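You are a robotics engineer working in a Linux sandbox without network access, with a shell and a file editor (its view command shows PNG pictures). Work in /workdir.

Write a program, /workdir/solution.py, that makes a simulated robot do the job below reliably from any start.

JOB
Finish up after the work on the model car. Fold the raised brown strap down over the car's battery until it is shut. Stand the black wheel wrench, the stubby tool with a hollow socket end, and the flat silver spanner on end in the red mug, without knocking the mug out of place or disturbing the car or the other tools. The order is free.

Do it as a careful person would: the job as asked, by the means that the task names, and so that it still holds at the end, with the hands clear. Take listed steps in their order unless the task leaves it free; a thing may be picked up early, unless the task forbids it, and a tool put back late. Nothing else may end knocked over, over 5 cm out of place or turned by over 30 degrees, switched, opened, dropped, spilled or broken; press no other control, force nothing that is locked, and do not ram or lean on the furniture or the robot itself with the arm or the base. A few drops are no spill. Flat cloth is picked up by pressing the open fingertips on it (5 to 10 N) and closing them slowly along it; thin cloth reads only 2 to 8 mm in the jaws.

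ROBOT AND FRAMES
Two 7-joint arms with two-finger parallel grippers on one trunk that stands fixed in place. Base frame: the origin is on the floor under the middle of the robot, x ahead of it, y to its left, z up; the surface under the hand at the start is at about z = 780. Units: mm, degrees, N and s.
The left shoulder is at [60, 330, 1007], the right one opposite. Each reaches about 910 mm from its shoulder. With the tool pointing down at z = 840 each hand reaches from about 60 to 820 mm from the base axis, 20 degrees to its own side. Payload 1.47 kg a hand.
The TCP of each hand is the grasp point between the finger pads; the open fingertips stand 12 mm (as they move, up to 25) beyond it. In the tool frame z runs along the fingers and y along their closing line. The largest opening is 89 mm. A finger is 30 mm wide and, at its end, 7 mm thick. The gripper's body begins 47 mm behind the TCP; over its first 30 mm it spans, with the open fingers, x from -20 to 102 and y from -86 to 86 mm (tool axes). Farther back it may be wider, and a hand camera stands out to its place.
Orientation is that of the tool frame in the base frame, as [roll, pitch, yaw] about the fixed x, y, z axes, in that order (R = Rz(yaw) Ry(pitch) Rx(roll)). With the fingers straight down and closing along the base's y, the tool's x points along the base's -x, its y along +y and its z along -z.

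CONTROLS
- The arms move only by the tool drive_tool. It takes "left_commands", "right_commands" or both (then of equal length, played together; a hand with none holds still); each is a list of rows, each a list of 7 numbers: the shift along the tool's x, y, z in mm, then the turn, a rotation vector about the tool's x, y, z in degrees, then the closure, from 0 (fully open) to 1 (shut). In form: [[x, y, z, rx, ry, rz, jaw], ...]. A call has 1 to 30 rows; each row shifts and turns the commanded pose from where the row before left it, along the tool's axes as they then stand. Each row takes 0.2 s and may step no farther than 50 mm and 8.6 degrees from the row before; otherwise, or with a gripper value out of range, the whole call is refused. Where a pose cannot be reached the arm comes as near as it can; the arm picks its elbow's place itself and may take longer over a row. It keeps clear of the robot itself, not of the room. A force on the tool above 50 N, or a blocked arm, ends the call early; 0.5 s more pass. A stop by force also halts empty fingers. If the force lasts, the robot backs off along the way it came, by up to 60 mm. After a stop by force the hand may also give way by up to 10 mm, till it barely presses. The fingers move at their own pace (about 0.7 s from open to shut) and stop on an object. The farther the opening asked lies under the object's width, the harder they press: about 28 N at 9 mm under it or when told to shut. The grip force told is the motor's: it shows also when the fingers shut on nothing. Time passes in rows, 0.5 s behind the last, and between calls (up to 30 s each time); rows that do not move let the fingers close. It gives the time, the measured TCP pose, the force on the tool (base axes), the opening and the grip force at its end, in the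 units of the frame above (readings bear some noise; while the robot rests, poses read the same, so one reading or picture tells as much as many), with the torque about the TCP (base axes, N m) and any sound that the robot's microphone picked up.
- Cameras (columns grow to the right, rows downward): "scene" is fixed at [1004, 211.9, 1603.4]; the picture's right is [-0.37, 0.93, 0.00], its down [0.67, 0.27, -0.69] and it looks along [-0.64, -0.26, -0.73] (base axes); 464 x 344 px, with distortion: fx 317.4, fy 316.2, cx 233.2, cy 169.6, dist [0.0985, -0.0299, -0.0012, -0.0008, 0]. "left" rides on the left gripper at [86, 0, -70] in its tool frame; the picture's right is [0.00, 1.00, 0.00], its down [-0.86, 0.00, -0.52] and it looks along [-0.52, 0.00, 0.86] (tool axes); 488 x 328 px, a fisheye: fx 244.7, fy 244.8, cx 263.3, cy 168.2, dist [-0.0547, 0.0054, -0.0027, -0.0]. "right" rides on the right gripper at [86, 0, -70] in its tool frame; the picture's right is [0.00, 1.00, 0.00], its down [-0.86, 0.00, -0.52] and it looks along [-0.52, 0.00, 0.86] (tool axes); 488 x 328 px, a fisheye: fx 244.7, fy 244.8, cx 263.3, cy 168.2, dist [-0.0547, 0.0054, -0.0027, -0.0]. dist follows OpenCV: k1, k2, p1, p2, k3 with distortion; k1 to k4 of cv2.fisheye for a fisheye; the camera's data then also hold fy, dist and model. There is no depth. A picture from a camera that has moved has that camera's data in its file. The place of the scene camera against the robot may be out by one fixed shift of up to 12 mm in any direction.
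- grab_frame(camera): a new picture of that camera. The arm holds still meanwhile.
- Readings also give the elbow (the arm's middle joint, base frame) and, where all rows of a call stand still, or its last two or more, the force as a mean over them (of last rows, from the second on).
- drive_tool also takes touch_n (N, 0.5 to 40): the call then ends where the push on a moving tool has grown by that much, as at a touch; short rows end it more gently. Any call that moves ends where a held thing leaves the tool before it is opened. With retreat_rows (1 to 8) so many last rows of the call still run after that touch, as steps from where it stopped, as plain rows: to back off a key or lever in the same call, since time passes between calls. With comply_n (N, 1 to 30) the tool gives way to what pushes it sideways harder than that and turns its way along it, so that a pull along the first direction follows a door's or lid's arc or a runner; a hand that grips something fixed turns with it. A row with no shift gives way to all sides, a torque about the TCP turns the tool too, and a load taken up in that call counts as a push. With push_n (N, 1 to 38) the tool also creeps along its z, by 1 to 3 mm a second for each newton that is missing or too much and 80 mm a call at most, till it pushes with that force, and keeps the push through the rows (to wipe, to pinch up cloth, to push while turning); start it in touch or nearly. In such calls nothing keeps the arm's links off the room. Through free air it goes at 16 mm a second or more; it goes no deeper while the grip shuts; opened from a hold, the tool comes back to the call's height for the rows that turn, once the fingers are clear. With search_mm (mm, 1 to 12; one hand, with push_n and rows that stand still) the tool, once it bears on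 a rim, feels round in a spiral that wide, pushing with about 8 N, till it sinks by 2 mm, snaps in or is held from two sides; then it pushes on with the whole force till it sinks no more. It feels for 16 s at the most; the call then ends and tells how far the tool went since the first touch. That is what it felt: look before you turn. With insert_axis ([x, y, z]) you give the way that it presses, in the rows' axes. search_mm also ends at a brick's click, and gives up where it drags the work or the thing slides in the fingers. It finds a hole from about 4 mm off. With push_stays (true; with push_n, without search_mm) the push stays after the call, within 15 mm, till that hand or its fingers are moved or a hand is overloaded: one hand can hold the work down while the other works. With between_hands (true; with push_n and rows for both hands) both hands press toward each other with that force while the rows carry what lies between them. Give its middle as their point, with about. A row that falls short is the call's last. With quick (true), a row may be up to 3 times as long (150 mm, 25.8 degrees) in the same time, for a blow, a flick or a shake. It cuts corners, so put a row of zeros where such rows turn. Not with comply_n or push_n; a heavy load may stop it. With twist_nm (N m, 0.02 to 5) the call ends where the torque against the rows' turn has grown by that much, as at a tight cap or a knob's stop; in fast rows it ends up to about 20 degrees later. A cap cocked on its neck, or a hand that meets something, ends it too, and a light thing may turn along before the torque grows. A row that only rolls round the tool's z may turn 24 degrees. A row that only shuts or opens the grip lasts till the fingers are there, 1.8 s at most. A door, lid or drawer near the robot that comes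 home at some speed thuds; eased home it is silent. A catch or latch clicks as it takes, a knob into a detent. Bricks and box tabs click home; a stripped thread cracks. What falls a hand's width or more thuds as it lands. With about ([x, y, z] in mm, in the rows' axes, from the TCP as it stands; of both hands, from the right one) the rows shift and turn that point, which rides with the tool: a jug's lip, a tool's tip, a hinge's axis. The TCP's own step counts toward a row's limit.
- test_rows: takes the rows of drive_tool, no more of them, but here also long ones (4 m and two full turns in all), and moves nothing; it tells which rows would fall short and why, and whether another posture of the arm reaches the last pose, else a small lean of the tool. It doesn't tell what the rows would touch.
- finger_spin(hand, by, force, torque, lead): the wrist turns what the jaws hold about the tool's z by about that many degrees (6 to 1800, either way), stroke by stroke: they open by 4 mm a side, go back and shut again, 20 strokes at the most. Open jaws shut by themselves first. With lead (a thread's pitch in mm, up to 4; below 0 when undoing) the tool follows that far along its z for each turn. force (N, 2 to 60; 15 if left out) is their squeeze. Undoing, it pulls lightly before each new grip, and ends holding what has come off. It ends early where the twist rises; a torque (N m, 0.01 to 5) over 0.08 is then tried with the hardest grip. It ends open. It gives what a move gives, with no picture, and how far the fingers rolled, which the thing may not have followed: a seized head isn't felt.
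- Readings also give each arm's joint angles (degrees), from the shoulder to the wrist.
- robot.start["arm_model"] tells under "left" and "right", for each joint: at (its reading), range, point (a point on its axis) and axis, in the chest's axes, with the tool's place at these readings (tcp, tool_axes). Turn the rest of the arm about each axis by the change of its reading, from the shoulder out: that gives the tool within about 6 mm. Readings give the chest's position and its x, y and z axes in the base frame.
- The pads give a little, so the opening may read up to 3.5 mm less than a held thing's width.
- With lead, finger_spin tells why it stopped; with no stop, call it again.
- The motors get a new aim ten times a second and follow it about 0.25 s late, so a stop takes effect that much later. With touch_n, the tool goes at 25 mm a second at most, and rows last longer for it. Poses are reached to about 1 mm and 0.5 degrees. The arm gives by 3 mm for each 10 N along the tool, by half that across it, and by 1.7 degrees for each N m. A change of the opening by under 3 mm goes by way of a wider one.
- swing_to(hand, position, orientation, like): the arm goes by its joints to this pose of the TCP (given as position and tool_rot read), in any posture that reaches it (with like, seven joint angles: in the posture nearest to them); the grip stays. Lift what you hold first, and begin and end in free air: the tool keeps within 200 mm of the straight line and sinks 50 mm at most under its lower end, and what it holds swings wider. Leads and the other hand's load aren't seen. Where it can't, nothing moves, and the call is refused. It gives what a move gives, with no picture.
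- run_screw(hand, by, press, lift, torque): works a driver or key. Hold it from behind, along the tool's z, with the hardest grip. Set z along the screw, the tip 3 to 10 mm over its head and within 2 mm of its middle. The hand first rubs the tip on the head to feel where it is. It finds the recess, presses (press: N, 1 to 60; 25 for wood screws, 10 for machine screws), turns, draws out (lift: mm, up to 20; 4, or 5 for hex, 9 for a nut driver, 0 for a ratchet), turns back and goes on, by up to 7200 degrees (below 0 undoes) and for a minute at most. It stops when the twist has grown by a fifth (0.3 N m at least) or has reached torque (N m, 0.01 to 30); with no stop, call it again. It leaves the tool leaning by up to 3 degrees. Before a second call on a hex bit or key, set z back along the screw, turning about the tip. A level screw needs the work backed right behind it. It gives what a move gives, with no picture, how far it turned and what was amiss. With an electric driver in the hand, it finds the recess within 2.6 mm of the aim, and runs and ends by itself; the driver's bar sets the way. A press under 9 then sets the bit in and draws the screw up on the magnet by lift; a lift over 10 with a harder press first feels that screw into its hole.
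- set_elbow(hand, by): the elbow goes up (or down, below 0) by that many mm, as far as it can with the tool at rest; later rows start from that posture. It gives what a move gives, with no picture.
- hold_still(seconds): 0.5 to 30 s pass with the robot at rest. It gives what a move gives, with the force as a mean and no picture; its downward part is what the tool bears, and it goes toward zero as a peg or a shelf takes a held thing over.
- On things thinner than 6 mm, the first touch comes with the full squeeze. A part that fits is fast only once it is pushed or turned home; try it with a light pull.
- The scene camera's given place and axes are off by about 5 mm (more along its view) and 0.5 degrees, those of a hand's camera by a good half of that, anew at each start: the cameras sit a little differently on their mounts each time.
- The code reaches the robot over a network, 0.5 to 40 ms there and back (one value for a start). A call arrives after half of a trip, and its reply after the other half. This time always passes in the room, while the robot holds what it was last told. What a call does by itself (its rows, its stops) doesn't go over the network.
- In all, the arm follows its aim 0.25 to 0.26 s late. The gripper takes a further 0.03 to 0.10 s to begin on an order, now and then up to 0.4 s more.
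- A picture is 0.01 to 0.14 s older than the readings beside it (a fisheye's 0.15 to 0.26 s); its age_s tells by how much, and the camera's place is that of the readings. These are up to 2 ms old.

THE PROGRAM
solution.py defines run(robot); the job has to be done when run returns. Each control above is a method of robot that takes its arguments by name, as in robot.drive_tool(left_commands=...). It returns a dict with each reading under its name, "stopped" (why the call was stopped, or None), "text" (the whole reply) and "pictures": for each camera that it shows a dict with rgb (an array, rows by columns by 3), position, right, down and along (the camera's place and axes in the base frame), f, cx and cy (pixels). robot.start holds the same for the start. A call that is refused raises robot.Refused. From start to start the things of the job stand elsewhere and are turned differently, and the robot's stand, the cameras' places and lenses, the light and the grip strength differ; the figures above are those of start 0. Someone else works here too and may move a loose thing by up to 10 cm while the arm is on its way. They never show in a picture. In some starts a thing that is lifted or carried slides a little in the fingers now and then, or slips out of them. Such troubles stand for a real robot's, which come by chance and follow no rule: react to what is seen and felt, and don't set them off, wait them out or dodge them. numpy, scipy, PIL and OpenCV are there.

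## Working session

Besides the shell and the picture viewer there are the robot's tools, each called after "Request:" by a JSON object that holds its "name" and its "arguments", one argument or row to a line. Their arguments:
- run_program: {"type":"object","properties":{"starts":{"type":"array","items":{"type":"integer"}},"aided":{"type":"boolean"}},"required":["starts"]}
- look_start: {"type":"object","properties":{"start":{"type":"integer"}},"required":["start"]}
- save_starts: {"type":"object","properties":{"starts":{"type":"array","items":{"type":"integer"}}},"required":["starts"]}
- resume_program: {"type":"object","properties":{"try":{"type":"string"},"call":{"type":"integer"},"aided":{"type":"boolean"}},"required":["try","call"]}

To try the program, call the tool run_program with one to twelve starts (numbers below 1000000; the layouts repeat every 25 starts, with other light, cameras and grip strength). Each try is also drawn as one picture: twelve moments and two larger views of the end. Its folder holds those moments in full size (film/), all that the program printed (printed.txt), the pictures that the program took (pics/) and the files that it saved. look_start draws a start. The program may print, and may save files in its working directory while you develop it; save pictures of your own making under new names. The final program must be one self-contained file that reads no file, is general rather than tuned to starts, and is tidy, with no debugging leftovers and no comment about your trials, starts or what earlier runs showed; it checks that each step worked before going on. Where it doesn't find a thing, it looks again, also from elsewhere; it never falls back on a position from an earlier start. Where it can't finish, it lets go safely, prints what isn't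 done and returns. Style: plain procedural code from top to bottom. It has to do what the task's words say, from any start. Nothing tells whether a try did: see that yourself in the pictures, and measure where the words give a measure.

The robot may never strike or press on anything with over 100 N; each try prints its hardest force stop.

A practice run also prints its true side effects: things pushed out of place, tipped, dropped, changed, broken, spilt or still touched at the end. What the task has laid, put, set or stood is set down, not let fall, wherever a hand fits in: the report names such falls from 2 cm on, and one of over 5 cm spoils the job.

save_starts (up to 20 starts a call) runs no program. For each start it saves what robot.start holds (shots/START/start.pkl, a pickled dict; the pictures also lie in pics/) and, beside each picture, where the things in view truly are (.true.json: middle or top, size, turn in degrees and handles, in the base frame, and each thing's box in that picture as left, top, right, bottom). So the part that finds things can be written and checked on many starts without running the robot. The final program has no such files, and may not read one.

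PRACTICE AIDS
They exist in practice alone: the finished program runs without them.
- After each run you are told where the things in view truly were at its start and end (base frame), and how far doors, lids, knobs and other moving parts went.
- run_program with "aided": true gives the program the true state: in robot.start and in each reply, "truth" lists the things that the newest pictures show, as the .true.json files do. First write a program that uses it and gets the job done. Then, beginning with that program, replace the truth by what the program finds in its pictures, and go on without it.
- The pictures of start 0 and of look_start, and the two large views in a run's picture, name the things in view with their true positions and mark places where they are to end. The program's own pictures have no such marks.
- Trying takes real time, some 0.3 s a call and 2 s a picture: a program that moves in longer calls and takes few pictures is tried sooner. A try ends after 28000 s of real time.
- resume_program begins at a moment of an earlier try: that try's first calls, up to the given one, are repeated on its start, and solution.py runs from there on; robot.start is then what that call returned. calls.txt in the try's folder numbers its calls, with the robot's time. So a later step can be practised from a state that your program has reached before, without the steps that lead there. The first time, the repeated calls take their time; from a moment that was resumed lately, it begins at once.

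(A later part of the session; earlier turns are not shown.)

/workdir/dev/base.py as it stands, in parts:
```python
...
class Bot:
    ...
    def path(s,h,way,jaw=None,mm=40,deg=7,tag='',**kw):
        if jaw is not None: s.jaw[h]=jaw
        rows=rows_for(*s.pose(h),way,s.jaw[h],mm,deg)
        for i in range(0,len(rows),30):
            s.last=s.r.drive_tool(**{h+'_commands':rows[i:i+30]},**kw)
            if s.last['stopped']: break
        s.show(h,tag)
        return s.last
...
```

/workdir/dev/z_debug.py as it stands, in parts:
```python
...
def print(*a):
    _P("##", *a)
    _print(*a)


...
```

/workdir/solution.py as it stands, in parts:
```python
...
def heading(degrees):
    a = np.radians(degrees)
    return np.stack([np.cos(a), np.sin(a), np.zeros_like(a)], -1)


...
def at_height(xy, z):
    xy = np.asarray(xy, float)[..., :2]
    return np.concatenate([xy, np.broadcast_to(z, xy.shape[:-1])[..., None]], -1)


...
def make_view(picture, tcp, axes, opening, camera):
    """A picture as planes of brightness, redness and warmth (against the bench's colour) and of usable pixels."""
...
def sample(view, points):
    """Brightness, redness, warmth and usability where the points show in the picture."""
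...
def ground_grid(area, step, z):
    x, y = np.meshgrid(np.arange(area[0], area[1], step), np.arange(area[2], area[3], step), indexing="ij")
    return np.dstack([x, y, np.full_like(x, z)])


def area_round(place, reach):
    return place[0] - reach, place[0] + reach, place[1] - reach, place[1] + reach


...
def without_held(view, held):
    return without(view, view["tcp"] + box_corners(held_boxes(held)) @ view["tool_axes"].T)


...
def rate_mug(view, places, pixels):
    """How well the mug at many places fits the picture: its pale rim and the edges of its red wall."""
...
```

Request:
{"name": "run_program", "arguments": {
  "starts": [300,301,302,303,304,305,306,307,308,309,310,311],
  "aided": false
}}

```text
start 300: the program ran to its end; ended at 229 s after 121 calls; force stops 0; side effects: none; picture: runs/021_start300/film.png
truly, at the start (base frame, mm): wheel wrench middle [413.0, -136.0, 793.0], turned 171.0 degrees; mug middle [231.0, 15.0, 827.0], turned 82.0 degrees; car stand middle [742.0, 34.0, 818.0], turned -90.0 degrees; spanner middle [428.0, 19.0, 784.0], turned -107.0 degrees; left battery strap middle [703.0, -58.0, 953.0], turned to 60.0 degrees (shut 0.0, open 100.0); rear left body pad middle [650.0, -184.0, 955.0], turned to -0.0 degrees (shut -12.0, open 12.0); front left wheel middle [622.0, 204.0, 880.0], turned -90.0 degrees; front left tyre warmer middle [622.0, 204.0, 879.0], turned -90.0 degrees; marker pen middle [290.0, 230.0, 789.0], turned -90.0 degrees; rear left wheel middle [622.0, -126.0, 880.0], turned -90.0 degrees; rear left tyre warmer middle [621.0, -126.0, 879.0], turned -90.0 degrees; motor fan rotor middle [679.0, 100.0, 876.0], turned to 0.0 degrees (shut 0.0, open 360.0)
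truly, at the end (base frame, mm): wheel wrench middle [211.0, -11.0, 850.0], turned 104.0 degrees; mug middle [231.0, 15.0, 827.0], turned 82.0 degrees; car stand middle [742.0, 34.0, 818.0], turned -90.0 degrees; spanner middle [252.0, 20.0, 872.0], turned 42.0 degrees; left battery strap middle [704.0, -15.0, 881.0], turned to -0.0 degrees (shut 0.0, open 100.0)
truly, parts that move: left battery strap turns from 0 (shut) to 100 (open) degrees: 60 at the start, -0 to 60 on the way, -0 at the end; rear left body pad turns from -12 (shut) to 12 (open) degrees: -0 at the start, -0 to -0 on the way, -0 at the end; motor fan rotor turns from 0 (shut) to 360 (open) degrees: 0 at the start, 0 to 0 on the way, -0 at the end; rear right body pad turns from -12 (shut) to 12 (open) degrees: -0 at the start, -0 to -0 on the way, -0 at the end; right battery strap turns from 0 (shut) to 100 (open) degrees: -0 at the start, -0 to -0 on the way, -0 at the end; middle body pad turns from -4 (shut) to 44 (open) degrees: -0 at the start, -0 to -0 on the way, -0 at the end; rear left wheel hub turns from 0 (shut) to 360 (open) degrees: 0 at the start, 0 to 0 on the way, 0 at the end; front left steering knuckle turns from -18 (shut) to 18 (open) degrees: 0 at the start, 0 to 0 on the way, 0 at the end
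Spanner: the spanner slipped out of the fingers
The strap is shut and both tools stand in the mug.

start 301: the program ran to its end; ended at 286 s after 157 calls; force stops 0; side effects: none; picture: runs/021_start301/film.png
truly, at the start (base frame, mm): wheel wrench middle [383.0, -315.0, 793.0], turned -97.0 degrees; mug middle [247.0, -137.0, 827.0], turned -36.0 degrees; car stand middle [742.0, 84.0, 818.0], turned -90.0 degrees; spanner middle [361.0, 25.0, 784.0], turned 84.0 degrees; left battery strap middle [704.0, -8.0, 953.0], turned to 60.0 degrees (shut 0.0, open 100.0); rear left body pad middle [650.0, -134.0, 955.0], turned to -0.0 degrees (shut -12.0, open 12.0); front left wheel middle [622.0, 254.0, 880.0], turned -90.0 degrees; front left tyre warmer middle [622.0, 254.0, 879.0], turned -90.0 degrees; marker pen middle [290.0, 280.0, 789.0], turned -90.0 degrees; front left steering knuckle middle [632.0, 254.0, 882.0], turned to 0.0 degrees (shut -18.0, open 18.0); rear left wheel middle [622.0, -76.0, 880.0], turned -90.0 degrees; rear left tyre warmer middle [621.0, -76.0, 879.0], turned -90.0 degrees; motor fan rotor middle [679.0, 150.0, 876.0], turned to 0.0 degrees (shut 0.0, open 360.0); black battery plug middle [689.0, 96.0, 888.0], turned -90.0 degrees
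truly, at the end (base frame, mm): wheel wrench middle [222.0, -138.0, 850.0], turned -22.0 degrees; mug middle [247.0, -137.0, 827.0], turned -36.0 degrees; car stand middle [742.0, 84.0, 818.0], turned -90.0 degrees; spanner middle [262.0, -117.0, 870.0], turned 9.0 degrees; left battery strap middle [704.0, 35.0, 881.0], turned to -0.0 degrees (shut 0.0, open 100.0)
truly, parts that move: left battery strap turns from 0 (shut) to 100 (open) degrees: 60 at the start, -0 to 60 on the way, -0 at the end; rear left body pad turns from -12 (shut) to 12 (open) degrees: -0 at the start, -0 to -0 on the way, -0 at the end; front left steering knuckle turns from -18 (shut) to 18 (open) degrees: 0 at the start, 0 to 0 on the way, 0 at the end; motor fan rotor turns from 0 (shut) to 360 (open) degrees: 0 at the start, 0 to 0 on the way, -0 at the end; rear right body pad turns from -12 (shut) to 12 (open) degrees: -0 at the start, -0 to -0 on the way, -0 at the end; right battery strap turns from 0 (shut) to 100 (open) degrees: -0 at the start, -0 to -0 on the way, -0 at the end; middle body pad turns from -4 (shut) to 44 (open) degrees: -0 at the start, -0 to -0 on the way, -0 at the end; rear left wheel hub turns from 0 (shut) to 360 (open) degrees: 0 at the start, 0 to 0 on the way, 0 at the end
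Wrench: the wrench slipped out of the fingers
Wrench: the wrench slipped out of the fingers
The spanner did not go into the mug as planned; looking again.
The strap is shut and both tools stand in the mug.

start 302: the program ran to its end; ended at 212 s after 111 calls; force stops 0; side effects: none; picture: runs/021_start302/film.png
truly, at the start (base frame, mm): wheel wrench middle [250.0, -278.0, 793.0], turned -40.0 degrees; mug middle [344.0, -26.0, 827.0], turned 77.0 degrees; car stand middle [742.0, 34.0, 818.0], turned -90.0 degrees; spanner middle [407.0, 224.0, 784.0], turned -133.0 degrees; left battery strap middle [703.0, -58.0, 953.0], turned to 60.0 degrees (shut 0.0, open 100.0); front left wheel nut middle [600.0, 204.0, 880.0], turned -90.0 degrees; marker pen middle [290.0, 230.0, 789.0], turned -90.0 degrees; front left wheel middle [622.0, 204.0, 880.0], turned -90.0 degrees; front left tyre warmer middle [622.0, 204.0, 879.0], turned -90.0 degrees; front left steering knuckle middle [632.0, 204.0, 882.0], turned to 0.0 degrees (shut -18.0, open 18.0); rear left body pad middle [650.0, -184.0, 955.0], turned to -0.0 degrees (shut -12.0, open 12.0); rear left wheel nut middle [600.0, -126.0, 880.0], turned -90.0 degrees; motor fan rotor middle [679.0, 100.0, 876.0], turned to 0.0 degrees (shut 0.0, open 360.0); rear left wheel middle [622.0, -126.0, 880.0], turned -90.0 degrees; rear left tyre warmer middle [621.0, -126.0, 879.0], turned -90.0 degrees; front left body pad middle [690.0, 287.0, 922.0], turned to -0.0 degrees (shut -12.0, open 12.0)
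truly, at the end (base frame, mm): wheel wrench middle [327.0, -50.0, 850.0], turned 66.0 degrees; mug middle [344.0, -26.0, 827.0], turned 77.0 degrees; car stand middle [742.0, 34.0, 818.0], turned -90.0 degrees; spanner middle [372.0, -50.0, 873.0], turned -17.0 degrees; left battery strap middle [704.0, -15.0, 881.0], turned to -0.0 degrees (shut 0.0, open 100.0)
truly, parts that move: left battery strap turns from 0 (shut) to 100 (open) degrees: 60 at the start, -0 to 60 on the way, -0 at the end; front left steering knuckle turns from -18 (shut) to 18 (open) degrees: 0 at the start, 0 to 0 on the way, 0 at the end; rear left body pad turns from -12 (shut) to 12 (open) degrees: -0 at the start, -0 to -0 on the way, -0 at the end; motor fan rotor turns from 0 (shut) to 360 (open) degrees: 0 at the start, 0 to 0 on the way, -0 at the end; front left body pad turns from -12 (shut) to 12 (open) degrees: -0 at the start, -0 to -0 on the way, -0 at the end; rear right body pad turns from -12 (shut) to 12 (open) degrees: -0 at the start, -0 to -0 on the way, -0 at the end; right battery strap turns from 0 (shut) to 100 (open) degrees: -0 at the start, -0 to -0 on the way, -0 at the end; middle body pad turns from -4 (shut) to 44 (open) degrees: -0 at the start, -0 to -0 on the way, -0 at the end
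The strap is shut and both tools stand in the mug.

start 303: the program ran to its end; ended at 232 s after 118 calls; force stops 0; side effects: none; picture: runs/021_start303/film.png
truly, at the start (base frame, mm): wheel wrench middle [375.0, -397.0, 793.0], turned -53.0 degrees; mug middle [393.0, -106.0, 827.0], turned -115.0 degrees; car stand middle [792.0, -16.0, 818.0], turned -90.0 degrees; spanner middle [514.0, 236.0, 784.0], turned 104.0 degrees; left battery strap middle [753.0, -108.0, 953.0], turned to 60.0 degrees (shut 0.0, open 100.0); marker pen middle [340.0, 180.0, 789.0], turned -90.0 degrees
truly, at the end (base frame, mm): wheel wrench middle [391.0, -105.0, 850.0], turned 83.0 degrees; mug middle [393.0, -106.0, 827.0], turned -115.0 degrees; car stand middle [792.0, -16.0, 818.0], turned -90.0 degrees; spanner middle [416.0, -63.0, 870.0], turned 55.0 degrees; left battery strap middle [754.0, -65.0, 881.0], turned to -0.0 degrees (shut 0.0, open 100.0)
truly, parts that move: left battery strap turns from 0 (shut) to 100 (open) degrees: 60 at the start, -0 to 60 on the way, -0 at the end; rear left body pad turns from -12 (shut) to 12 (open) degrees: -0 at the start, -0 to -0 on the way, -0 at the end; rear right body pad turns from -12 (shut) to 12 (open) degrees: -0 at the start, -0 to -0 on the way, -0 at the end; right battery strap turns from 0 (shut) to 100 (open) degrees: -0 at the start, -0 to -0 on the way, -0 at the end; motor fan rotor turns from 0 (shut) to 360 (open) degrees: 0 at the start, 0 to 0 on the way, -0 at the end; middle body pad turns from -4 (shut) to 44 (open) degrees: -0 at the start, -0 to -0 on the way, -0 at the end; front left wheel hub turns from 0 (shut) to 360 (open) degrees: -0 at the start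, -0 to -0 on the way, -0 at the end; rear left wheel hub turns from 0 (shut) to 360 (open) degrees: 0 at the start, 0 to 0 on the way, 0 at the end
Spanner: the spanner has moved
The strap is shut and both tools stand in the mug.

start 304: the program ran to its end; ended at 209 s after 103 calls; force stops 0; side effects: none; picture: runs/021_start304/film.png
truly, at the start (base frame, mm): wheel wrench middle [385.0, -281.0, 793.0], turned -90.0 degrees; mug middle [324.0, -102.0, 827.0], turned -59.0 degrees; car stand middle [792.0, 84.0, 818.0], turned -90.0 degrees; spanner middle [453.0, 336.0, 784.0], turned 114.0 degrees; left battery strap middle [754.0, -8.0, 953.0], turned to 60.0 degrees (shut 0.0, open 100.0); rear left body pad middle [700.0, -134.0, 955.0], turned to -0.0 degrees (shut -12.0, open 12.0); rear left wheel nut middle [650.0, -76.0, 880.0], turned -90.0 degrees; rear left wheel middle [672.0, -76.0, 880.0], turned -90.0 degrees; rear left tyre warmer middle [671.0, -76.0, 879.0], turned -90.0 degrees
truly, at the end (base frame, mm): wheel wrench middle [295.0, -95.0, 850.0], turned -87.0 degrees; mug middle [324.0, -103.0, 827.0], turned -58.0 degrees; car stand middle [792.0, 84.0, 818.0], turned -90.0 degrees; spanner middle [334.0, -65.0, 869.0], turned 49.0 degrees; left battery strap middle [754.0, 35.0, 881.0], turned to -0.0 degrees (shut 0.0, open 100.0)
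truly, parts that move: left battery strap turns from 0 (shut) to 100 (open) degrees: 60 at the start, -0 to 60 on the way, -0 at the end; rear left body pad turns from -12 (shut) to 12 (open) degrees: -0 at the start, -0 to -0 on the way, -0 at the end; rear right body pad turns from -12 (shut) to 12 (open) degrees: -0 at the start, -0 to -0 on the way, -0 at the end; right battery strap turns from 0 (shut) to 100 (open) degrees: -0 at the start, -0 to -0 on the way, -0 at the end; motor fan rotor turns from 0 (shut) to 360 (open) degrees: 0 at the start, 0 to 0 on the way, 0 at the end; rear left wheel hub turns from 0 (shut) to 360 (open) degrees: 0 at the start, 0 to 0 on the way, 0 at the end; front left steering knuckle turns from -18 (shut) to 18 (open) degrees: 0 at the start, 0 to 0 on the way, 0 at the end; front left wheel hub turns from 0 (shut) to 360 (open) degrees: -0 at the start, -0 to -0 on the way, -0 at the end
The strap is shut and both tools stand in the mug.

start 305: the program ran to its end; ended at 215 s after 114 calls; force stops 0; side effects: none; picture: runs/021_start305/film.png
truly, at the start (base frame, mm): wheel wrench middle [328.0, -95.0, 793.0], turned 90.0 degrees; mug middle [384.0, 41.0, 827.0], turned -1.0 degrees; car stand middle [792.0, -16.0, 818.0], turned -90.0 degrees; spanner middle [376.0, 344.0, 784.0], turned -61.0 degrees; left battery strap middle [753.0, -108.0, 953.0], turned to 60.0 degrees (shut 0.0, open 100.0); marker pen middle [340.0, 180.0, 789.0], turned -90.0 degrees; front left wheel middle [672.0, 154.0, 880.0], turned -90.0 degrees; front left tyre warmer middle [672.0, 154.0, 879.0], turned -90.0 degrees; front left steering knuckle middle [682.0, 154.0, 882.0], turned to 0.0 degrees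 (shut -18.0, open 18.0); rear left body pad middle [700.0, -234.0, 955.0], turned to -0.0 degrees (shut -12.0, open 12.0); rear left wheel nut middle [650.0, -176.0, 880.0], turned -90.0 degrees
truly, at the end (base frame, mm): wheel wrench middle [357.0, 28.0, 850.0], turned -142.0 degrees; mug middle [384.0, 41.0, 827.0], turned -1.0 degrees; car stand middle [792.0, -16.0, 818.0], turned -90.0 degrees; spanner middle [390.0, 63.0, 873.0], turned 43.0 degrees; left battery strap middle [754.0, -65.0, 881.0], turned to -0.0 degrees (shut 0.0, open 100.0)
truly, parts that move: left battery strap turns from 0 (shut) to 100 (open) degrees: 60 at the start, -0 to 60 on the way, -0 at the end; front left steering knuckle turns from -18 (shut) to 18 (open) degrees: 0 at the start, 0 to 0 on the way, 0 at the end; rear left body pad turns from -12 (shut) to 12 (open) degrees: -0 at the start, -0 to -0 on the way, -0 at the end; right battery strap turns from 0 (shut) to 100 (open) degrees: -0 at the start, -0 to -0 on the way, -0 at the end; rear right body pad turns from -12 (shut) to 12 (open) degrees: -0 at the start, -0 to -0 on the way, -0 at the end; motor fan rotor turns from 0 (shut) to 360 (open) degrees: 0 at the start, 0 to 0 on the way, -0 at the end; front left wheel hub turns from 0 (shut) to 360 (open) degrees: -0 at the start, -0 to -0 on the way, -0 at the end; rear left wheel hub turns from 0 (shut) to 360 (open) degrees: 0 at the start, 0 to 0 on the way, 0 at the end
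Wrench: the wrench has moved
The strap is shut and both tools stand in the mug.

start 306: the program ran to its end; ended at 246 s after 128 calls; force stops 0; side effects: none; picture: runs/021_start306/film.png
truly, at the start (base frame, mm): wheel wrench middle [282.0, -90.0, 793.0], turned -108.0 degrees; mug middle [420.0, -205.0, 827.0], turned 19.0 degrees; car stand middle [792.0, 34.0, 818.0], turned -90.0 degrees; spanner middle [460.0, 435.0, 784.0], turned -93.0 degrees; left battery strap middle [753.0, -58.0, 953.0], turned to 60.0 degrees (shut 0.0, open 100.0); rear left body pad middle [700.0, -184.0, 955.0], turned to -0.0 degrees (shut -12.0, open 12.0); marker pen middle [340.0, 230.0, 789.0], turned -90.0 degrees; rear left wheel middle [672.0, -126.0, 880.0], turned -90.0 degrees; rear left tyre warmer middle [671.0, -126.0, 879.0], turned -90.0 degrees
truly, at the end (base frame, mm): wheel wrench middle [418.0, -222.0, 850.0], turned -115.0 degrees; mug middle [420.0, -205.0, 827.0], turned 19.0 degrees; car stand middle [792.0, 34.0, 818.0], turned -90.0 degrees; spanner middle [396.0, -180.0, 871.0], turned 100.0 degrees; left battery strap middle [754.0, -15.0, 881.0], turned to -0.0 degrees (shut 0.0, open 100.0)
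truly, parts that move: left battery strap turns from 0 (shut) to 100 (open) degrees: 60 at the start, -0 to 60 on the way, -0 at the end; rear left body pad turns from -12 (shut) to 12 (open) degrees: -0 at the start, -0 to -0 on the way, -0 at the end; right battery strap turns from 0 (shut) to 100 (open) degrees: -0 at the start, -0 to -0 on the way, -0 at the end; motor fan rotor turns from 0 (shut) to 360 (open) degrees: 0 at the start, 0 to 0 on the way, -0 at the end; rear right body pad turns from -12 (shut) to 12 (open) degrees: -0 at the start, -0 to -0 on the way, -0 at the end; middle body pad turns from -4 (shut) to 44 (open) degrees: -0 at the start, -0 to -0 on the way, -0 at the end; front left steering knuckle turns from -18 (shut) to 18 (open) degrees: 0 at the start, 0 to 0 on the way, 0 at the end; front left wheel hub turns from 0 (shut) to 360 (open) degrees: -0 at the start, -0 to -0 on the way, -0 at the end
Wrench: the wrench slipped out of the fingers
The strap is shut and both tools stand in the mug.

start 307: the program ran to its end; ended at 260 s after 136 calls; force stops 0; side effects: none; picture: runs/021_start307/film.png
truly, at the start (base frame, mm): wheel wrench middle [270.0, -265.0, 793.0], turned -167.0 degrees; mug middle [305.0, 27.0, 827.0], turned -70.0 degrees; car stand middle [792.0, 84.0, 818.0], turned -90.0 degrees; spanner middle [476.0, 128.0, 784.0], turned 115.0 degrees; left battery strap middle [754.0, -8.0, 953.0], turned to 60.0 degrees (shut 0.0, open 100.0); rear left body pad middle [700.0, -134.0, 955.0], turned to -0.0 degrees (shut -12.0, open 12.0); rear left wheel nut middle [650.0, -76.0, 880.0], turned -90.0 degrees; rear left wheel middle [672.0, -76.0, 880.0], turned -90.0 degrees; rear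 left tyre warmer middle [671.0, -76.0, 879.0], turned -90.0 degrees; marker pen middle [340.0, 280.0, 789.0], turned -90.0 degrees
truly, at the end (base frame, mm): wheel wrench middle [285.0, 50.0, 850.0], turned 147.0 degrees; mug middle [305.0, 27.0, 827.0], turned -70.0 degrees; car stand middle [792.0, 84.0, 818.0], turned -90.0 degrees; spanner middle [330.0, 45.0, 870.0], turned -164.0 degrees; left battery strap middle [754.0, 35.0, 881.0], turned to -0.0 degrees (shut 0.0, open 100.0)
truly, parts that move: left battery strap turns from 0 (shut) to 100 (open) degrees: 60 at the start, -0 to 60 on the way, -0 at the end; rear left body pad turns from -12 (shut) to 12 (open) degrees: -0 at the start, -0 to -0 on the way, -0 at the end; rear right body pad turns from -12 (shut) to 12 (open) degrees: -0 at the start, -0 to -0 on the way, -0 at the end; right battery strap turns from 0 (shut) to 100 (open) degrees: -0 at the start, -0 to -0 on the way, -0 at the end; motor fan rotor turns from 0 (shut) to 360 (open) degrees: 0 at the start, 0 to 0 on the way, 0 at the end; rear left wheel hub turns from 0 (shut) to 360 (open) degrees: 0 at the start, 0 to 0 on the way, 0 at the end; front left steering knuckle turns from -18 (shut) to 18 (open) degrees: 0 at the start, 0 to 0 on the way, 0 at the end; front left wheel hub turns from 0 (shut) to 360 (open) degrees: -0 at the start, -0 to -0 on the way, -0 at the end
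The wrench did not go into the mug as planned; looking again.
The wrench did not go into the mug as planned; looking again.
The wrench did not go into the mug as planned; looking again.
The strap is shut and both tools stand in the mug.

start 308: the program ran to its end; ended at 214 s after 104 calls; force stops 0; side effects: none; picture: runs/021_start308/film.png
truly, at the start (base frame, mm): wheel wrench middle [472.0, -302.0, 793.0], turned 16.0 degrees; mug middle [370.0, -138.0, 827.0], turned -168.0 degrees; car stand middle [792.0, 34.0, 818.0], turned -90.0 degrees; spanner middle [443.0, 369.0, 784.0], turned 65.0 degrees; left battery strap middle [753.0, -58.0, 953.0], turned to 60.0 degrees (shut 0.0, open 100.0); rear left body pad middle [700.0, -184.0, 955.0], turned to -0.0 degrees (shut -12.0, open 12.0); rear left wheel nut middle [650.0, -126.0, 880.0], turned -90.0 degrees; rear left wheel middle [672.0, -126.0, 880.0], turned -90.0 degrees; rear left tyre warmer middle [671.0, -126.0, 879.0], turned -90.0 degrees
truly, at the end (base frame, mm): wheel wrench middle [387.0, -148.0, 850.0], turned -70.0 degrees; mug middle [370.0, -138.0, 827.0], turned -168.0 degrees; car stand middle [792.0, 34.0, 818.0], turned -90.0 degrees; spanner middle [402.0, -120.0, 861.0], turned 30.0 degrees; left battery strap middle [754.0, -15.0, 881.0], turned to -0.0 degrees (shut 0.0, open 100.0)
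truly, parts that move: left battery strap turns from 0 (shut) to 100 (open) degrees: 60 at the start, -0 to 60 on the way, -0 at the end; rear left body pad turns from -12 (shut) to 12 (open) degrees: -0 at the start, -0 to -0 on the way, -0 at the end; rear right body pad turns from -12 (shut) to 12 (open) degrees: -0 at the start, -0 to -0 on the way, -0 at the end; right battery strap turns from 0 (shut) to 100 (open) degrees: -0 at the start, -0 to -0 on the way, -0 at the end; motor fan rotor turns from 0 (shut) to 360 (open) degrees: 0 at the start, 0 to 0 on the way, -0 at the end; middle body pad turns from -4 (shut) to 44 (open) degrees: -0 at the start, -0 to -0 on the way, -0 at the end; front left steering knuckle turns from -18 (shut) to 18 (open) degrees: 0 at the start, 0 to 0 on the way, 0 at the end; front left wheel hub turns from 0 (shut) to 360 (open) degrees: -0 at the start, -0 to -0 on the way, -0 at the end
The strap is shut and both tools stand in the mug.

start 309: the program ran to its end; ended at 194 s after 102 calls; force stops 0; side effects: none; picture: runs/021_start309/film.png
truly, at the start (base frame, mm): wheel wrench middle [232.0, -11.0, 793.0], turned 84.0 degrees; mug middle [417.0, 81.0, 827.0], turned -180.0 degrees; car stand middle [742.0, 84.0, 818.0], turned -90.0 degrees; spanner middle [403.0, 218.0, 784.0], turned -158.0 degrees; left battery strap middle [704.0, -8.0, 953.0], turned to 60.0 degrees (shut 0.0, open 100.0); rear left body pad middle [650.0, -134.0, 955.0], turned to -0.0 degrees (shut -12.0, open 12.0); rear left wheel nut middle [600.0, -76.0, 880.0], turned -90.0 degrees; rear left wheel middle [622.0, -76.0, 880.0], turned -90.0 degrees; rear left tyre warmer middle [621.0, -76.0, 879.0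], turned -90.0 degrees; front left wheel nut middle [600.0, 254.0, 880.0], turned -90.0 degrees; black battery plug middle [689.0, 96.0, 888.0], turned -90.0 degrees; battery pack middle [704.0, 30.0, 867.0], turned -90.0 degrees; marker pen middle [290.0, 280.0, 789.0], turned -90.0 degrees; front left wheel middle [622.0, 254.0, 880.0], turned -90.0 degrees
truly, at the end (base frame, mm): wheel wrench middle [438.0, 101.0, 850.0], turned -166.0 degrees; mug middle [417.0, 81.0, 827.0], turned -180.0 degrees; car stand middle [742.0, 84.0, 818.0], turned -90.0 degrees; spanner middle [444.0, 52.0, 869.0], turned -75.0 degrees; left battery strap middle [704.0, 35.0, 881.0], turned to -0.0 degrees (shut 0.0, open 100.0)
truly, parts that move: left battery strap turns from 0 (shut) to 100 (open) degrees: 60 at the start, -0 to 60 on the way, -0 at the end; rear left body pad turns from -12 (shut) to 12 (open) degrees: -0 at the start, -0 to -0 on the way, -0 at the end; rear right body pad turns from -12 (shut) to 12 (open) degrees: -0 at the start, -0 to -0 on the way, -0 at the end; right battery strap turns from 0 (shut) to 100 (open) degrees: -0 at the start, -0 to -0 on the way, -0 at the end; motor fan rotor turns from 0 (shut) to 360 (open) degrees: 0 at the start, 0 to 0 on the way, -0 at the end; front left steering knuckle turns from -18 (shut) to 18 (open) degrees: 0 at the start, 0 to 0 on the way, 0 at the end; middle body pad turns from -4 (shut) to 44 (open) degrees: -0 at the start, -0 to -0 on the way, -0 at the end; rear left wheel hub turns from 0 (shut) to 360 (open) degrees: 0 at the start, 0 to 0 on the way, 0 at the end
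The strap is shut and both tools stand in the mug.

start 310: the program ran to its end; ended at 216 s after 115 calls; force stops 0; side effects: none; picture: runs/021_start310/film.png
truly, at the start (base frame, mm): wheel wrench middle [400.0, -303.0, 793.0], turned -141.0 degrees; mug middle [360.0, -134.0, 827.0], turned 67.0 degrees; car stand middle [792.0, -16.0, 818.0], turned -90.0 degrees; spanner middle [469.0, 323.0, 784.0], turned -27.0 degrees; left battery strap middle [753.0, -108.0, 953.0], turned to 60.0 degrees (shut 0.0, open 100.0); marker pen middle [340.0, 180.0, 789.0], turned -90.0 degrees; front left wheel middle [672.0, 154.0, 880.0], turned -90.0 degrees; front left tyre warmer middle [672.0, 154.0, 879.0], turned -90.0 degrees; front left steering knuckle middle [682.0, 154.0, 882.0], turned to 0.0 degrees (shut -18.0, open 18.0); rear left body pad middle [700.0, -234.0, 955.0], turned to -0.0 degrees (shut -12.0, open 12.0)
truly, at the end (base frame, mm): wheel wrench middle [351.0, -168.0, 850.0], turned -105.0 degrees; mug middle [360.0, -134.0, 827.0], turned 67.0 degrees; car stand middle [792.0, -16.0, 818.0], turned -90.0 degrees; spanner middle [364.0, -120.0, 873.0], turned 74.0 degrees; left battery strap middle [754.0, -65.0, 881.0], turned to -0.0 degrees (shut 0.0, open 100.0)
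truly, parts that move: left battery strap turns from 0 (shut) to 100 (open) degrees: 60 at the start, -0 to 60 on the way, -0 at the end; front left steering knuckle turns from -18 (shut) to 18 (open) degrees: 0 at the start, 0 to 0 on the way, 0 at the end; rear left body pad turns from -12 (shut) to 12 (open) degrees: -0 at the start, -0 to -0 on the way, -0 at the end; right battery strap turns from 0 (shut) to 100 (open) degrees: -0 at the start, -0 to -0 on the way, -0 at the end; motor fan rotor turns from 0 (shut) to 360 (open) degrees: 0 at the start, 0 to 0 on the way, -0 at the end; rear right body pad turns from -12 (shut) to 12 (open) degrees: -0 at the start, -0 to -0 on the way, -0 at the end; front left wheel hub turns from 0 (shut) to 360 (open) degrees: -0 at the start, -0 to -0 on the way, -0 at the end; rear left wheel hub turns from 0 (shut) to 360 (open) degrees: 0 at the start, 0 to 0 on the way, 0 at the end
Wrench: the wrench has moved
The strap is shut and both tools stand in the mug.

start 311: the program ran to its end; ended at 217 s after 119 calls; force stops 0; side effects: none; picture: runs/021_start311/film.png
truly, at the start (base frame, mm): wheel wrench middle [434.0, -400.0, 793.0], turned -56.0 degrees; mug middle [333.0, 73.0, 827.0], turned -179.0 degrees; car stand middle [742.0, 34.0, 818.0], turned -90.0 degrees; spanner middle [432.0, 218.0, 784.0], turned -120.0 degrees; left battery strap middle [703.0, -58.0, 953.0], turned to 60.0 degrees (shut 0.0, open 100.0); rear left body pad middle [650.0, -184.0, 955.0], turned to -0.0 degrees (shut -12.0, open 12.0); front left wheel middle [622.0, 204.0, 880.0], turned -90.0 degrees; front left tyre warmer middle [622.0, 204.0, 879.0], turned -90.0 degrees; front left steering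 knuckle middle [632.0, 204.0, 882.0], turned to 0.0 degrees (shut -18.0, open 18.0); marker pen middle [290.0, 230.0, 789.0], turned -90.0 degrees; rear left wheel middle [622.0, -126.0, 880.0], turned -90.0 degrees; rear left tyre warmer middle [621.0, -126.0, 879.0], turned -90.0 degrees; front left body pad middle [690.0, 287.0, 922.0], turned to -0.0 degrees (shut -12.0, open 12.0); motor fan rotor middle [679.0, 100.0, 876.0], turned to 0.0 degrees (shut 0.0, open 360.0)
truly, at the end (base frame, mm): wheel wrench middle [335.0, 76.0, 850.0], turned 179.0 degrees; mug middle [333.0, 73.0, 827.0], turned -179.0 degrees; car stand middle [742.0, 34.0, 818.0], turned -90.0 degrees; spanner middle [382.0, 81.0, 872.0], turned -172.0 degrees; left battery strap middle [704.0, -15.0, 881.0], turned to -0.0 degrees (shut 0.0, open 100.0)
truly, parts that move: left battery strap turns from 0 (shut) to 100 (open) degrees: 60 at the start, -0 to 60 on the way, -0 at the end; rear left body pad turns from -12 (shut) to 12 (open) degrees: -0 at the start, -0 to -0 on the way, -0 at the end; front left steering knuckle turns from -18 (shut) to 18 (open) degrees: 0 at the start, 0 to 0 on the way, 0 at the end; front left body pad turns from -12 (shut) to 12 (open) degrees: -0 at the start, -0 to -0 on the way, -0 at the end; motor fan rotor turns from 0 (shut) to 360 (open) degrees: 0 at the start, 0 to 0 on the way, -0 at the end; rear right body pad turns from -12 (shut) to 12 (open) degrees: -0 at the start, -0 to -0 on the way, -0 at the end; right battery strap turns from 0 (shut) to 100 (open) degrees: -0 at the start, -0 to -0 on the way, -0 at the end; middle body pad turns from -4 (shut) to 44 (open) degrees: -0 at the start, -0 to -0 on the way, -0 at the end
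Wrench: the wrench has moved
The strap is shut and both tools stand in the mug.
```

View /workdir/runs/021_start307/film.png

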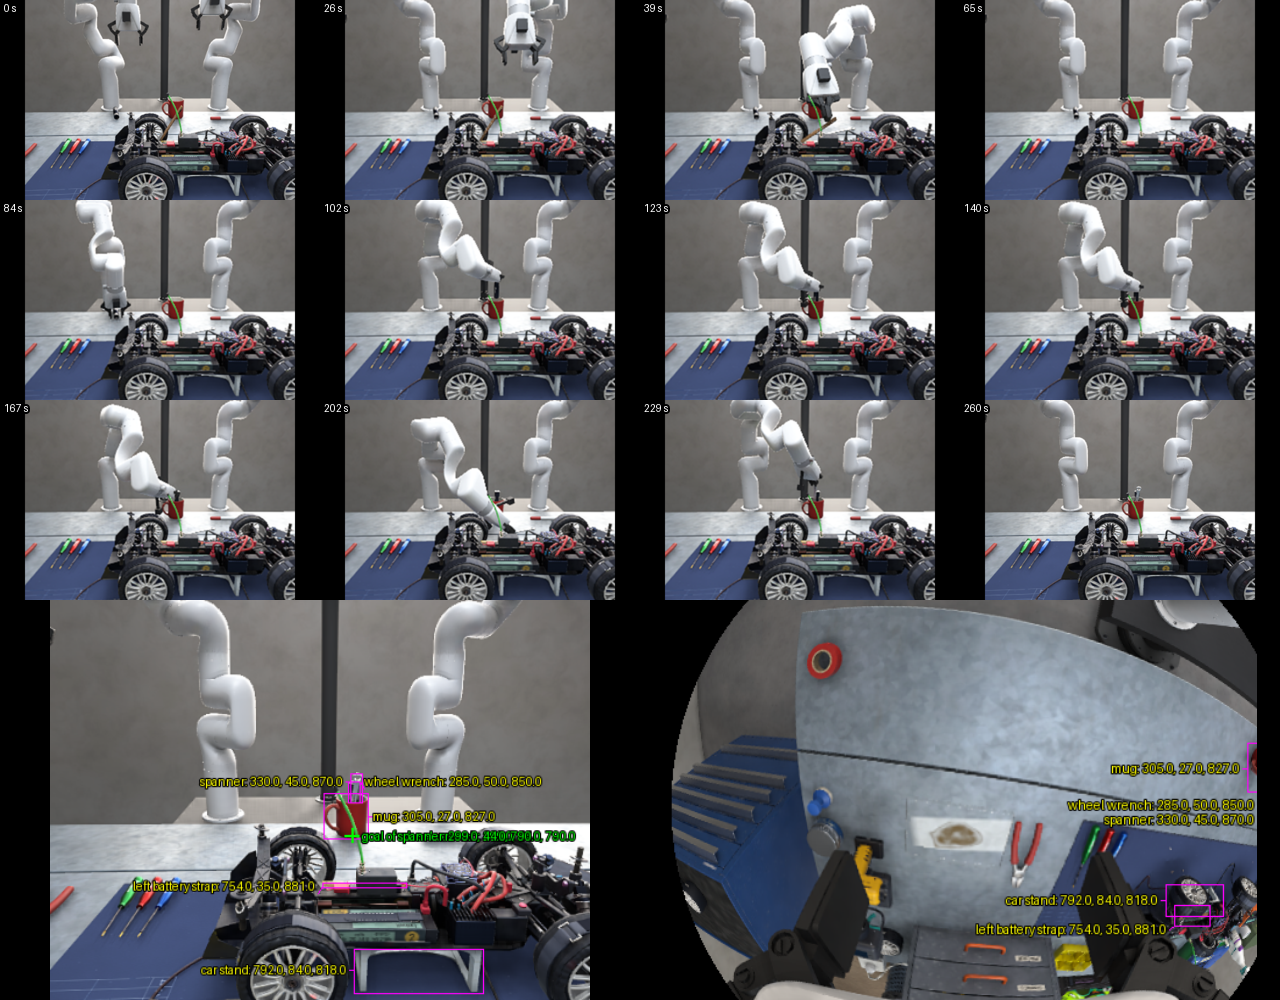

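```bash
cd /workdir; cat runs/021_start307/calls.txt | cut -c1-230 | sed -n 25,100p; ls runs/021_start307 runs/021_start307/film runs/021_start307/pics | head -90
```

```text
25 71.4 s swing_to
26 71.4 s grab_frame
27 73.2 s test_rows
28 74.3 s drive_tool
29 76.0 s drive_tool
30 76.0 s grab_frame
31 78.6 s drive_tool
32 78.6 s grab_frame
33 81.0 s drive_tool
34 83.6 s drive_tool
35 84.4 s drive_tool
36 85.3 s drive_tool
37 85.3 s grab_frame
38 87.4 s drive_tool
39 88.4 s test_rows
40 94.9 s drive_tool
41 95.8 s drive_tool
42 95.9 s grab_frame
43 96.7 s test_rows
44 99.9 s drive_tool
45 99.9 s grab_frame
46 101.8 s drive_tool
47 101.8 s grab_frame
48 105.5 s drive_tool
49 105.6 s grab_frame
50 107.5 s drive_tool
51 108.7 s test_rows
52 112.8 s drive_tool
53 112.8 s grab_frame
54 113.5 s test_rows
55 116.7 s drive_tool
56 116.7 s grab_frame
57 118.8 s drive_tool
58 118.8 s grab_frame
59 122.7 s drive_tool
60 122.7 s grab_frame
61 124.5 s drive_tool
62 125.5 s test_rows
63 129.7 s drive_tool
64 129.7 s grab_frame
65 130.5 s test_rows
66 133.6 s drive_tool
67 133.7 s grab_frame
68 135.7 s drive_tool
69 135.8 s grab_frame
70 139.6 s drive_tool
71 139.6 s grab_frame
72 141.4 s drive_tool
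73 143.0 s test_rows
74 147.1 s drive_tool
75 147.2 s grab_frame
76 148.0 s test_rows
77 151.1 s drive_tool
78 151.1 s grab_frame
79 153.1 s drive_tool
80 153.1 s grab_frame
81 156.9 s drive_tool
82 156.9 s grab_frame
83 160.5 s drive_tool
84 163.3 s drive_tool
85 164.2 s drive_tool
86 166.7 s drive_tool
87 166.8 s test_rows
88 168.2 s drive_tool
89 169.5 s drive_tool
90 171.4 s swing_to
91 172.5 s drive_tool
92 172.5 s grab_frame
93 174.8 s swing_to
94 174.8 s grab_frame
95 177.2 s swing_to
96 177.3 s grab_frame
97 186.1 s swing_to
98 186.2 s grab_frame
99 189.7 s test_rows
100 190.9 s drive_tool
runs/021_start307:
calls.txt
film
film.png
pics
printed.txt
solution.py

runs/021_start307/film:
00_0s.png
01_26s.png
02_39s.png
03_65s.png
04_84s.png
05_102s.png
06_123s.png
07_140s.png
08_167s.png
09_202s.png
10_229s.png
11_260s.png

runs/021_start307/pics:
000_left.json
000_left.png
000_right.json
000_right.png
000_scene.json
000_scene.png
004_right.json
004_right.png
009_left.json
009_left.png
011_left.json
011_left.png
026_left.json
026_left.png
028_left.json
028_left.png
030_left.json
030_left.png
035_right.json
035_right.png
039_right.json
039_right.png
042_right.json
042_right.png
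048_right.json
048_right.png
054_right.json
054_right.png
057_right.json
057_right.png
060_right.json
060_right.png
062_right.json
062_right.png
067_right.json
067_right.png
071_right.json
071_right.png
073_right.json
073_right.png
076_right.json
076_right.png
081_right.json
081_right.png
084_right.json
084_right.png
086_right.json
086_right.png
089_right.json
089_right.png
094_right.json
094_right.png
097_right.json
097_right.png
099_right.json
099_right.png
102_right.json
102_right.png
113_right.json
113_right.png
115_right.json
115_right.png
118_right.json
118_right.png
120_right.json
120_right.png
125_right.json
```

```bash
cd /workdir; ./MONT 021_start307 60 62 73 76 89 102; sed -n 400,435p src/b_see.py; cat runs/021_start307/pics/062_right.json
```

```text
def find_mug(view, area):
    """Search an area for the mug; gives the place of its axis and a rating."""
    grid = ground_grid(area, 5.0, MUG_RIM)
    near_red = np.zeros(grid.shape[:2], np.uint8)
    for drop in (0, 45):
        _, red, _, seen = sample(view, grid - drop * UP)
        near_red |= (red > 0.45) & seen
    near_red = cv2.dilate(near_red, np.ones((25, 25), np.uint8)) > 0
    rates = np.full(near_red.shape, -1.0)
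    if near_red.any():
        wide = max(2.0, 3.5 / pixel_size(view, grid[near_red].mean(0)))
        rates[near_red] = rate_mug(view, grid[near_red], wide)
    return max((fit_mug(view, grid[i, j]) for i, j in peaks(rates, 3, 3)), key=lambda item: item[1])


def mug_gone(view, mug):
    """Whether a close picture shows enough of the mug's place to tell that it is no longer there."""
    in_view = sample(view, at_height(mug, MUG_RIM) + (MUG_RADIUS + 3) * heading(HANDLE_WAYS))[3].mean() > 0.55
    places = ground_grid(area_round(mug, 5), 2.0, 0.0).reshape(-1, 3)
    return in_view and rate_mug(view, places, 2.0).max() < SEEN["mug from close"]


def handle_free(view, mug):
    """For each of HANDLE_WAYS, whether the picture shows that the mug's handle does not point that way."""
    points = at_height(mug, 0.0) + heading(HANDLE_WAYS)[:, None] * HANDLE_ARC[:, :1] + HANDLE_ARC[:, 1:] * UP
    sight = unit(points - view["position"])
    aside = unit(np.cross(sight, UP))
    _, red, _, seen = sample(view, points + np.array([-7, 0, 7])[:, None, None, None] * aside)
    wall = at_height(mug, 0.0) + np.linspace(BENCH, MUG_RIM, 6)[:, None, None, None] * UP - view["position"]
    hidden = (np.linalg.norm(np.cross(wall, sight), axis=-1) < MUG_RADIUS + 2).any(0)
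    return (seen.all(0) & ~hidden & (red.max(0) < 0.3)).sum(1) >= 2


# ---------------------------------------------------------------- finding the car and its strap

{"position": [391.3, -12.5, 886.5], "right": [-0.4979, -0.8672, 0.0039], "down": [0.1419, -0.0771, 0.9868], "along": [-0.8555, 0.4919, 0.1615], "f": 244.7, "cx": 263.3, "cy": 168.2, "fy": 244.8, "dist": [-0.0547, 0.0054, -0.0027, -0.0], "model": "fisheye", "age_s": 0.208}
```

View /tmp/m.png

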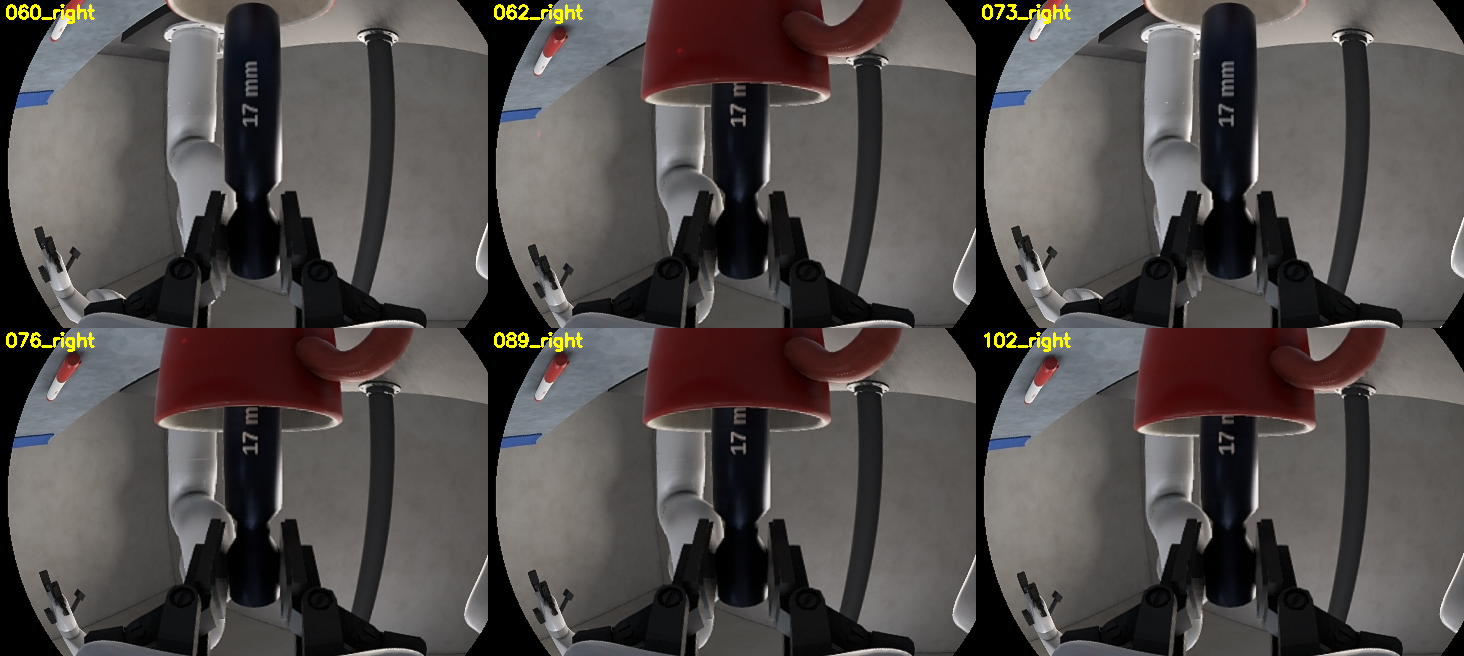

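```bash
cd /workdir; cat > dev/closeviews.py <<'E'
import sys, pickle, glob, json, re, numpy as np
from PIL import Image
sys.path.insert(0,'/workdir')
import solution as S
np.set_printoptions(precision=2, suppress=True, linewidth=170)
def load(f):
    d=pickle.load(open(f,'rb')); v=d['view']
    pic=dict(rgb=d['rgb'], f=v['f'],fy=v['fy'],cx=v['cx'],cy=v['cy'],dist=v['dist'],position=v['position'],right=v['axes'][:,0],down=v['axes'][:,1],along=v['axes'][:,2])
    cam=dict(d['camera'], shift=np.zeros(3))
    return d, S.make_view(pic, v['tcp'], v['tool_axes'], d['opening'], cam)
def close_views():
    for f in sorted(glob.glob('/workdir/runs/*/v*.pkl')):
        try:
            d=pickle.load(open(f,'rb'))
        except Exception: continue
        h=d.get('held'); sc=d.get('scene')
        if not h or not sc or sc.get('mug') is None or 'grip' not in h or 'cast' not in d['camera']: continue
        v=d['view']; foot=v['tcp']+v['tool_axes']@h['fit'][:3]
        if np.linalg.norm(foot[:2]-sc['mug'])<35 and S.MUG_FLOOR+30<foot[2]<S.MUG_RIM+15:
            d,view=load(f)
            t=d['truth'].get('mug')
            true=None if t is None else np.array(t['centre'][:2])-18.6*S.heading(t['yaw'])[:2]
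            yield f,d,S.without_held(view,h),foot,true
def from_pic(f, opening, held, first):
    j=json.load(open(f.replace('.png','.json'))); j={k:(np.array(v) if isinstance(v,list) else v) for k,v in j.items()}
    j['rgb']=np.array(Image.open(f).convert('RGB'))
    C=np.column_stack([[0,1,0],[-0.857,0,-0.515],[-0.515,0,0.857]])
    axes=np.column_stack([j['right'],j['down'],j['along']])@C.T
    tcp=j['position']-axes@S.CAMERA
    v=S.make_view(j,tcp,axes,opening,first)
    return S.without_held(v,held) if held else v
if __name__=='__main__':
    out=[]
    for f,d,view,foot,true in close_views():
        mug=d['scene']['mug']
        iv=S.sample(view, S.at_height(mug, S.MUG_RIM) + (S.MUG_RADIUS + 3) * S.heading(S.HANDLE_WAYS))[3].mean()
        places = S.ground_grid(S.area_round(mug, 5), 2.0, 0.0).reshape(-1, 3)
        r=S.rate_mug(view, places, 2.0).max()
        out.append((f[14:],d['held']['name'],foot[2]-S.MUG_FLOOR,view['position'][2]-S.MUG_RIM,np.linalg.norm(view['position'][:2]-mug),iv,r,-1 if true is None else np.linalg.norm(true-mug)))
    print(len(out), sum(o[5]>0.55 for o in out))
    for o in sorted([o for o in out if o[5]>0.55],key=lambda o:o[6])[:30]:
        print('%s %s foot %.0f camz %.0f dist %.0f inview %.2f r %.2f err %.1f'%o)
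E
python3 dev/closeviews.py
```

```text
Traceback (most recent call last):
  File "/workdir/dev/closeviews.py", line 34, in <module>
    for f,d,view,foot,true in close_views():
                              ~~~~~~~~~~~^^
  File "/workdir/dev/closeviews.py", line 17, in close_views
    if not h or not sc or sc.get('mug') is None or 'grip' not in h or 'cast' not in d['camera']: continue
                                                                                    ~^^^^^^^^^^
KeyError: 'camera'
```

```bash
cd /workdir; sed -i "s/'cast' not in d\['camera'\]/'cast' not in d.get('camera',{})/" dev/closeviews.py; python3 dev/closeviews.py
```

```text
204 192
009_start0/v019.pkl wrench foot 45 camz 8 dist 118 inview 0.72 r 0.29 err 0.4
013_start13/v018.pkl wrench foot 46 camz 66 dist 120 inview 0.72 r 0.35 err 6.0
009_start5/v014.pkl wrench foot 45 camz 12 dist 112 inview 0.72 r 0.35 err 2.4
012_start14/v018.pkl wrench foot 44 camz 15 dist 118 inview 0.72 r 0.37 err 3.6
013_start18/v014.pkl wrench foot 45 camz 65 dist 127 inview 0.72 r 0.38 err 1.7
009_start0/v023.pkl wrench foot 46 camz 24 dist 122 inview 0.72 r 0.39 err 1.2
013_start22/v014.pkl wrench foot 44 camz 78 dist 128 inview 0.72 r 0.40 err 3.8
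008_start1/v013.pkl wrench foot 95 camz 124 dist 106 inview 0.61 r 0.40 err 1.5
012_start15/v013.pkl wrench foot 96 camz 97 dist 122 inview 0.61 r 0.40 err 3.9
008_start1/v014.pkl wrench foot 45 camz 74 dist 107 inview 0.86 r 0.40 err 1.5
014_start107/v019.pkl wrench foot 44 camz 65 dist 131 inview 0.75 r 0.41 err 5.9
012_start16/v029.pkl spanner foot 96 camz 119 dist 151 inview 0.72 r 0.41 err 1.9
009_start5/v018.pkl wrench foot 45 camz 12 dist 112 inview 0.75 r 0.41 err 1.4
009_start2/v014.pkl wrench foot 44 camz 72 dist 125 inview 0.72 r 0.41 err 5.3
020_start213/v017.pkl wrench foot 45 camz 63 dist 127 inview 0.72 r 0.41 err 3.5
014_start107/v033.pkl spanner foot 44 camz 86 dist 149 inview 0.72 r 0.41 err 3.0
008_start0/v052.pkl spanner foot 96 camz 133 dist 117 inview 0.56 r 0.42 err 1.2
011_start4/v032.pkl spanner foot 44 camz 58 dist 154 inview 0.72 r 0.42 err 5.8
020_start201/v014.pkl wrench foot 45 camz 74 dist 128 inview 0.72 r 0.43 err 5.5
020_start207/v031.pkl wrench foot 44 camz 62 dist 125 inview 0.72 r 0.43 err 2.6
020_start207/v042.pkl spanner foot 45 camz 90 dist 151 inview 0.69 r 0.43 err 2.5
015_start104/v014.pkl wrench foot 44 camz 64 dist 129 inview 0.72 r 0.44 err 2.0
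011_start13/v024.pkl wrench foot 95 camz 119 dist 125 inview 0.75 r 0.44 err 4.8
014_start123/v014.pkl wrench foot 45 camz 64 dist 123 inview 0.72 r 0.44 err 2.2
012_start17/v016.pkl wrench foot 45 camz 64 dist 123 inview 0.75 r 0.44 err 1.1
020_start223/v029.pkl spanner foot 46 camz 90 dist 151 inview 0.69 r 0.44 err 1.9
013_start23/v014.pkl wrench foot 45 camz 69 dist 129 inview 0.72 r 0.45 err 2.3
018_start210/v018.pkl wrench foot 45 camz 58 dist 124 inview 0.72 r 0.45 err 3.0
016_start104/v035.pkl spanner foot 45 camz 87 dist 153 inview 0.72 r 0.45 err 1.7
016_start104/v018.pkl wrench foot 44 camz 64 dist 128 inview 0.75 r 0.45 err 0.6
```

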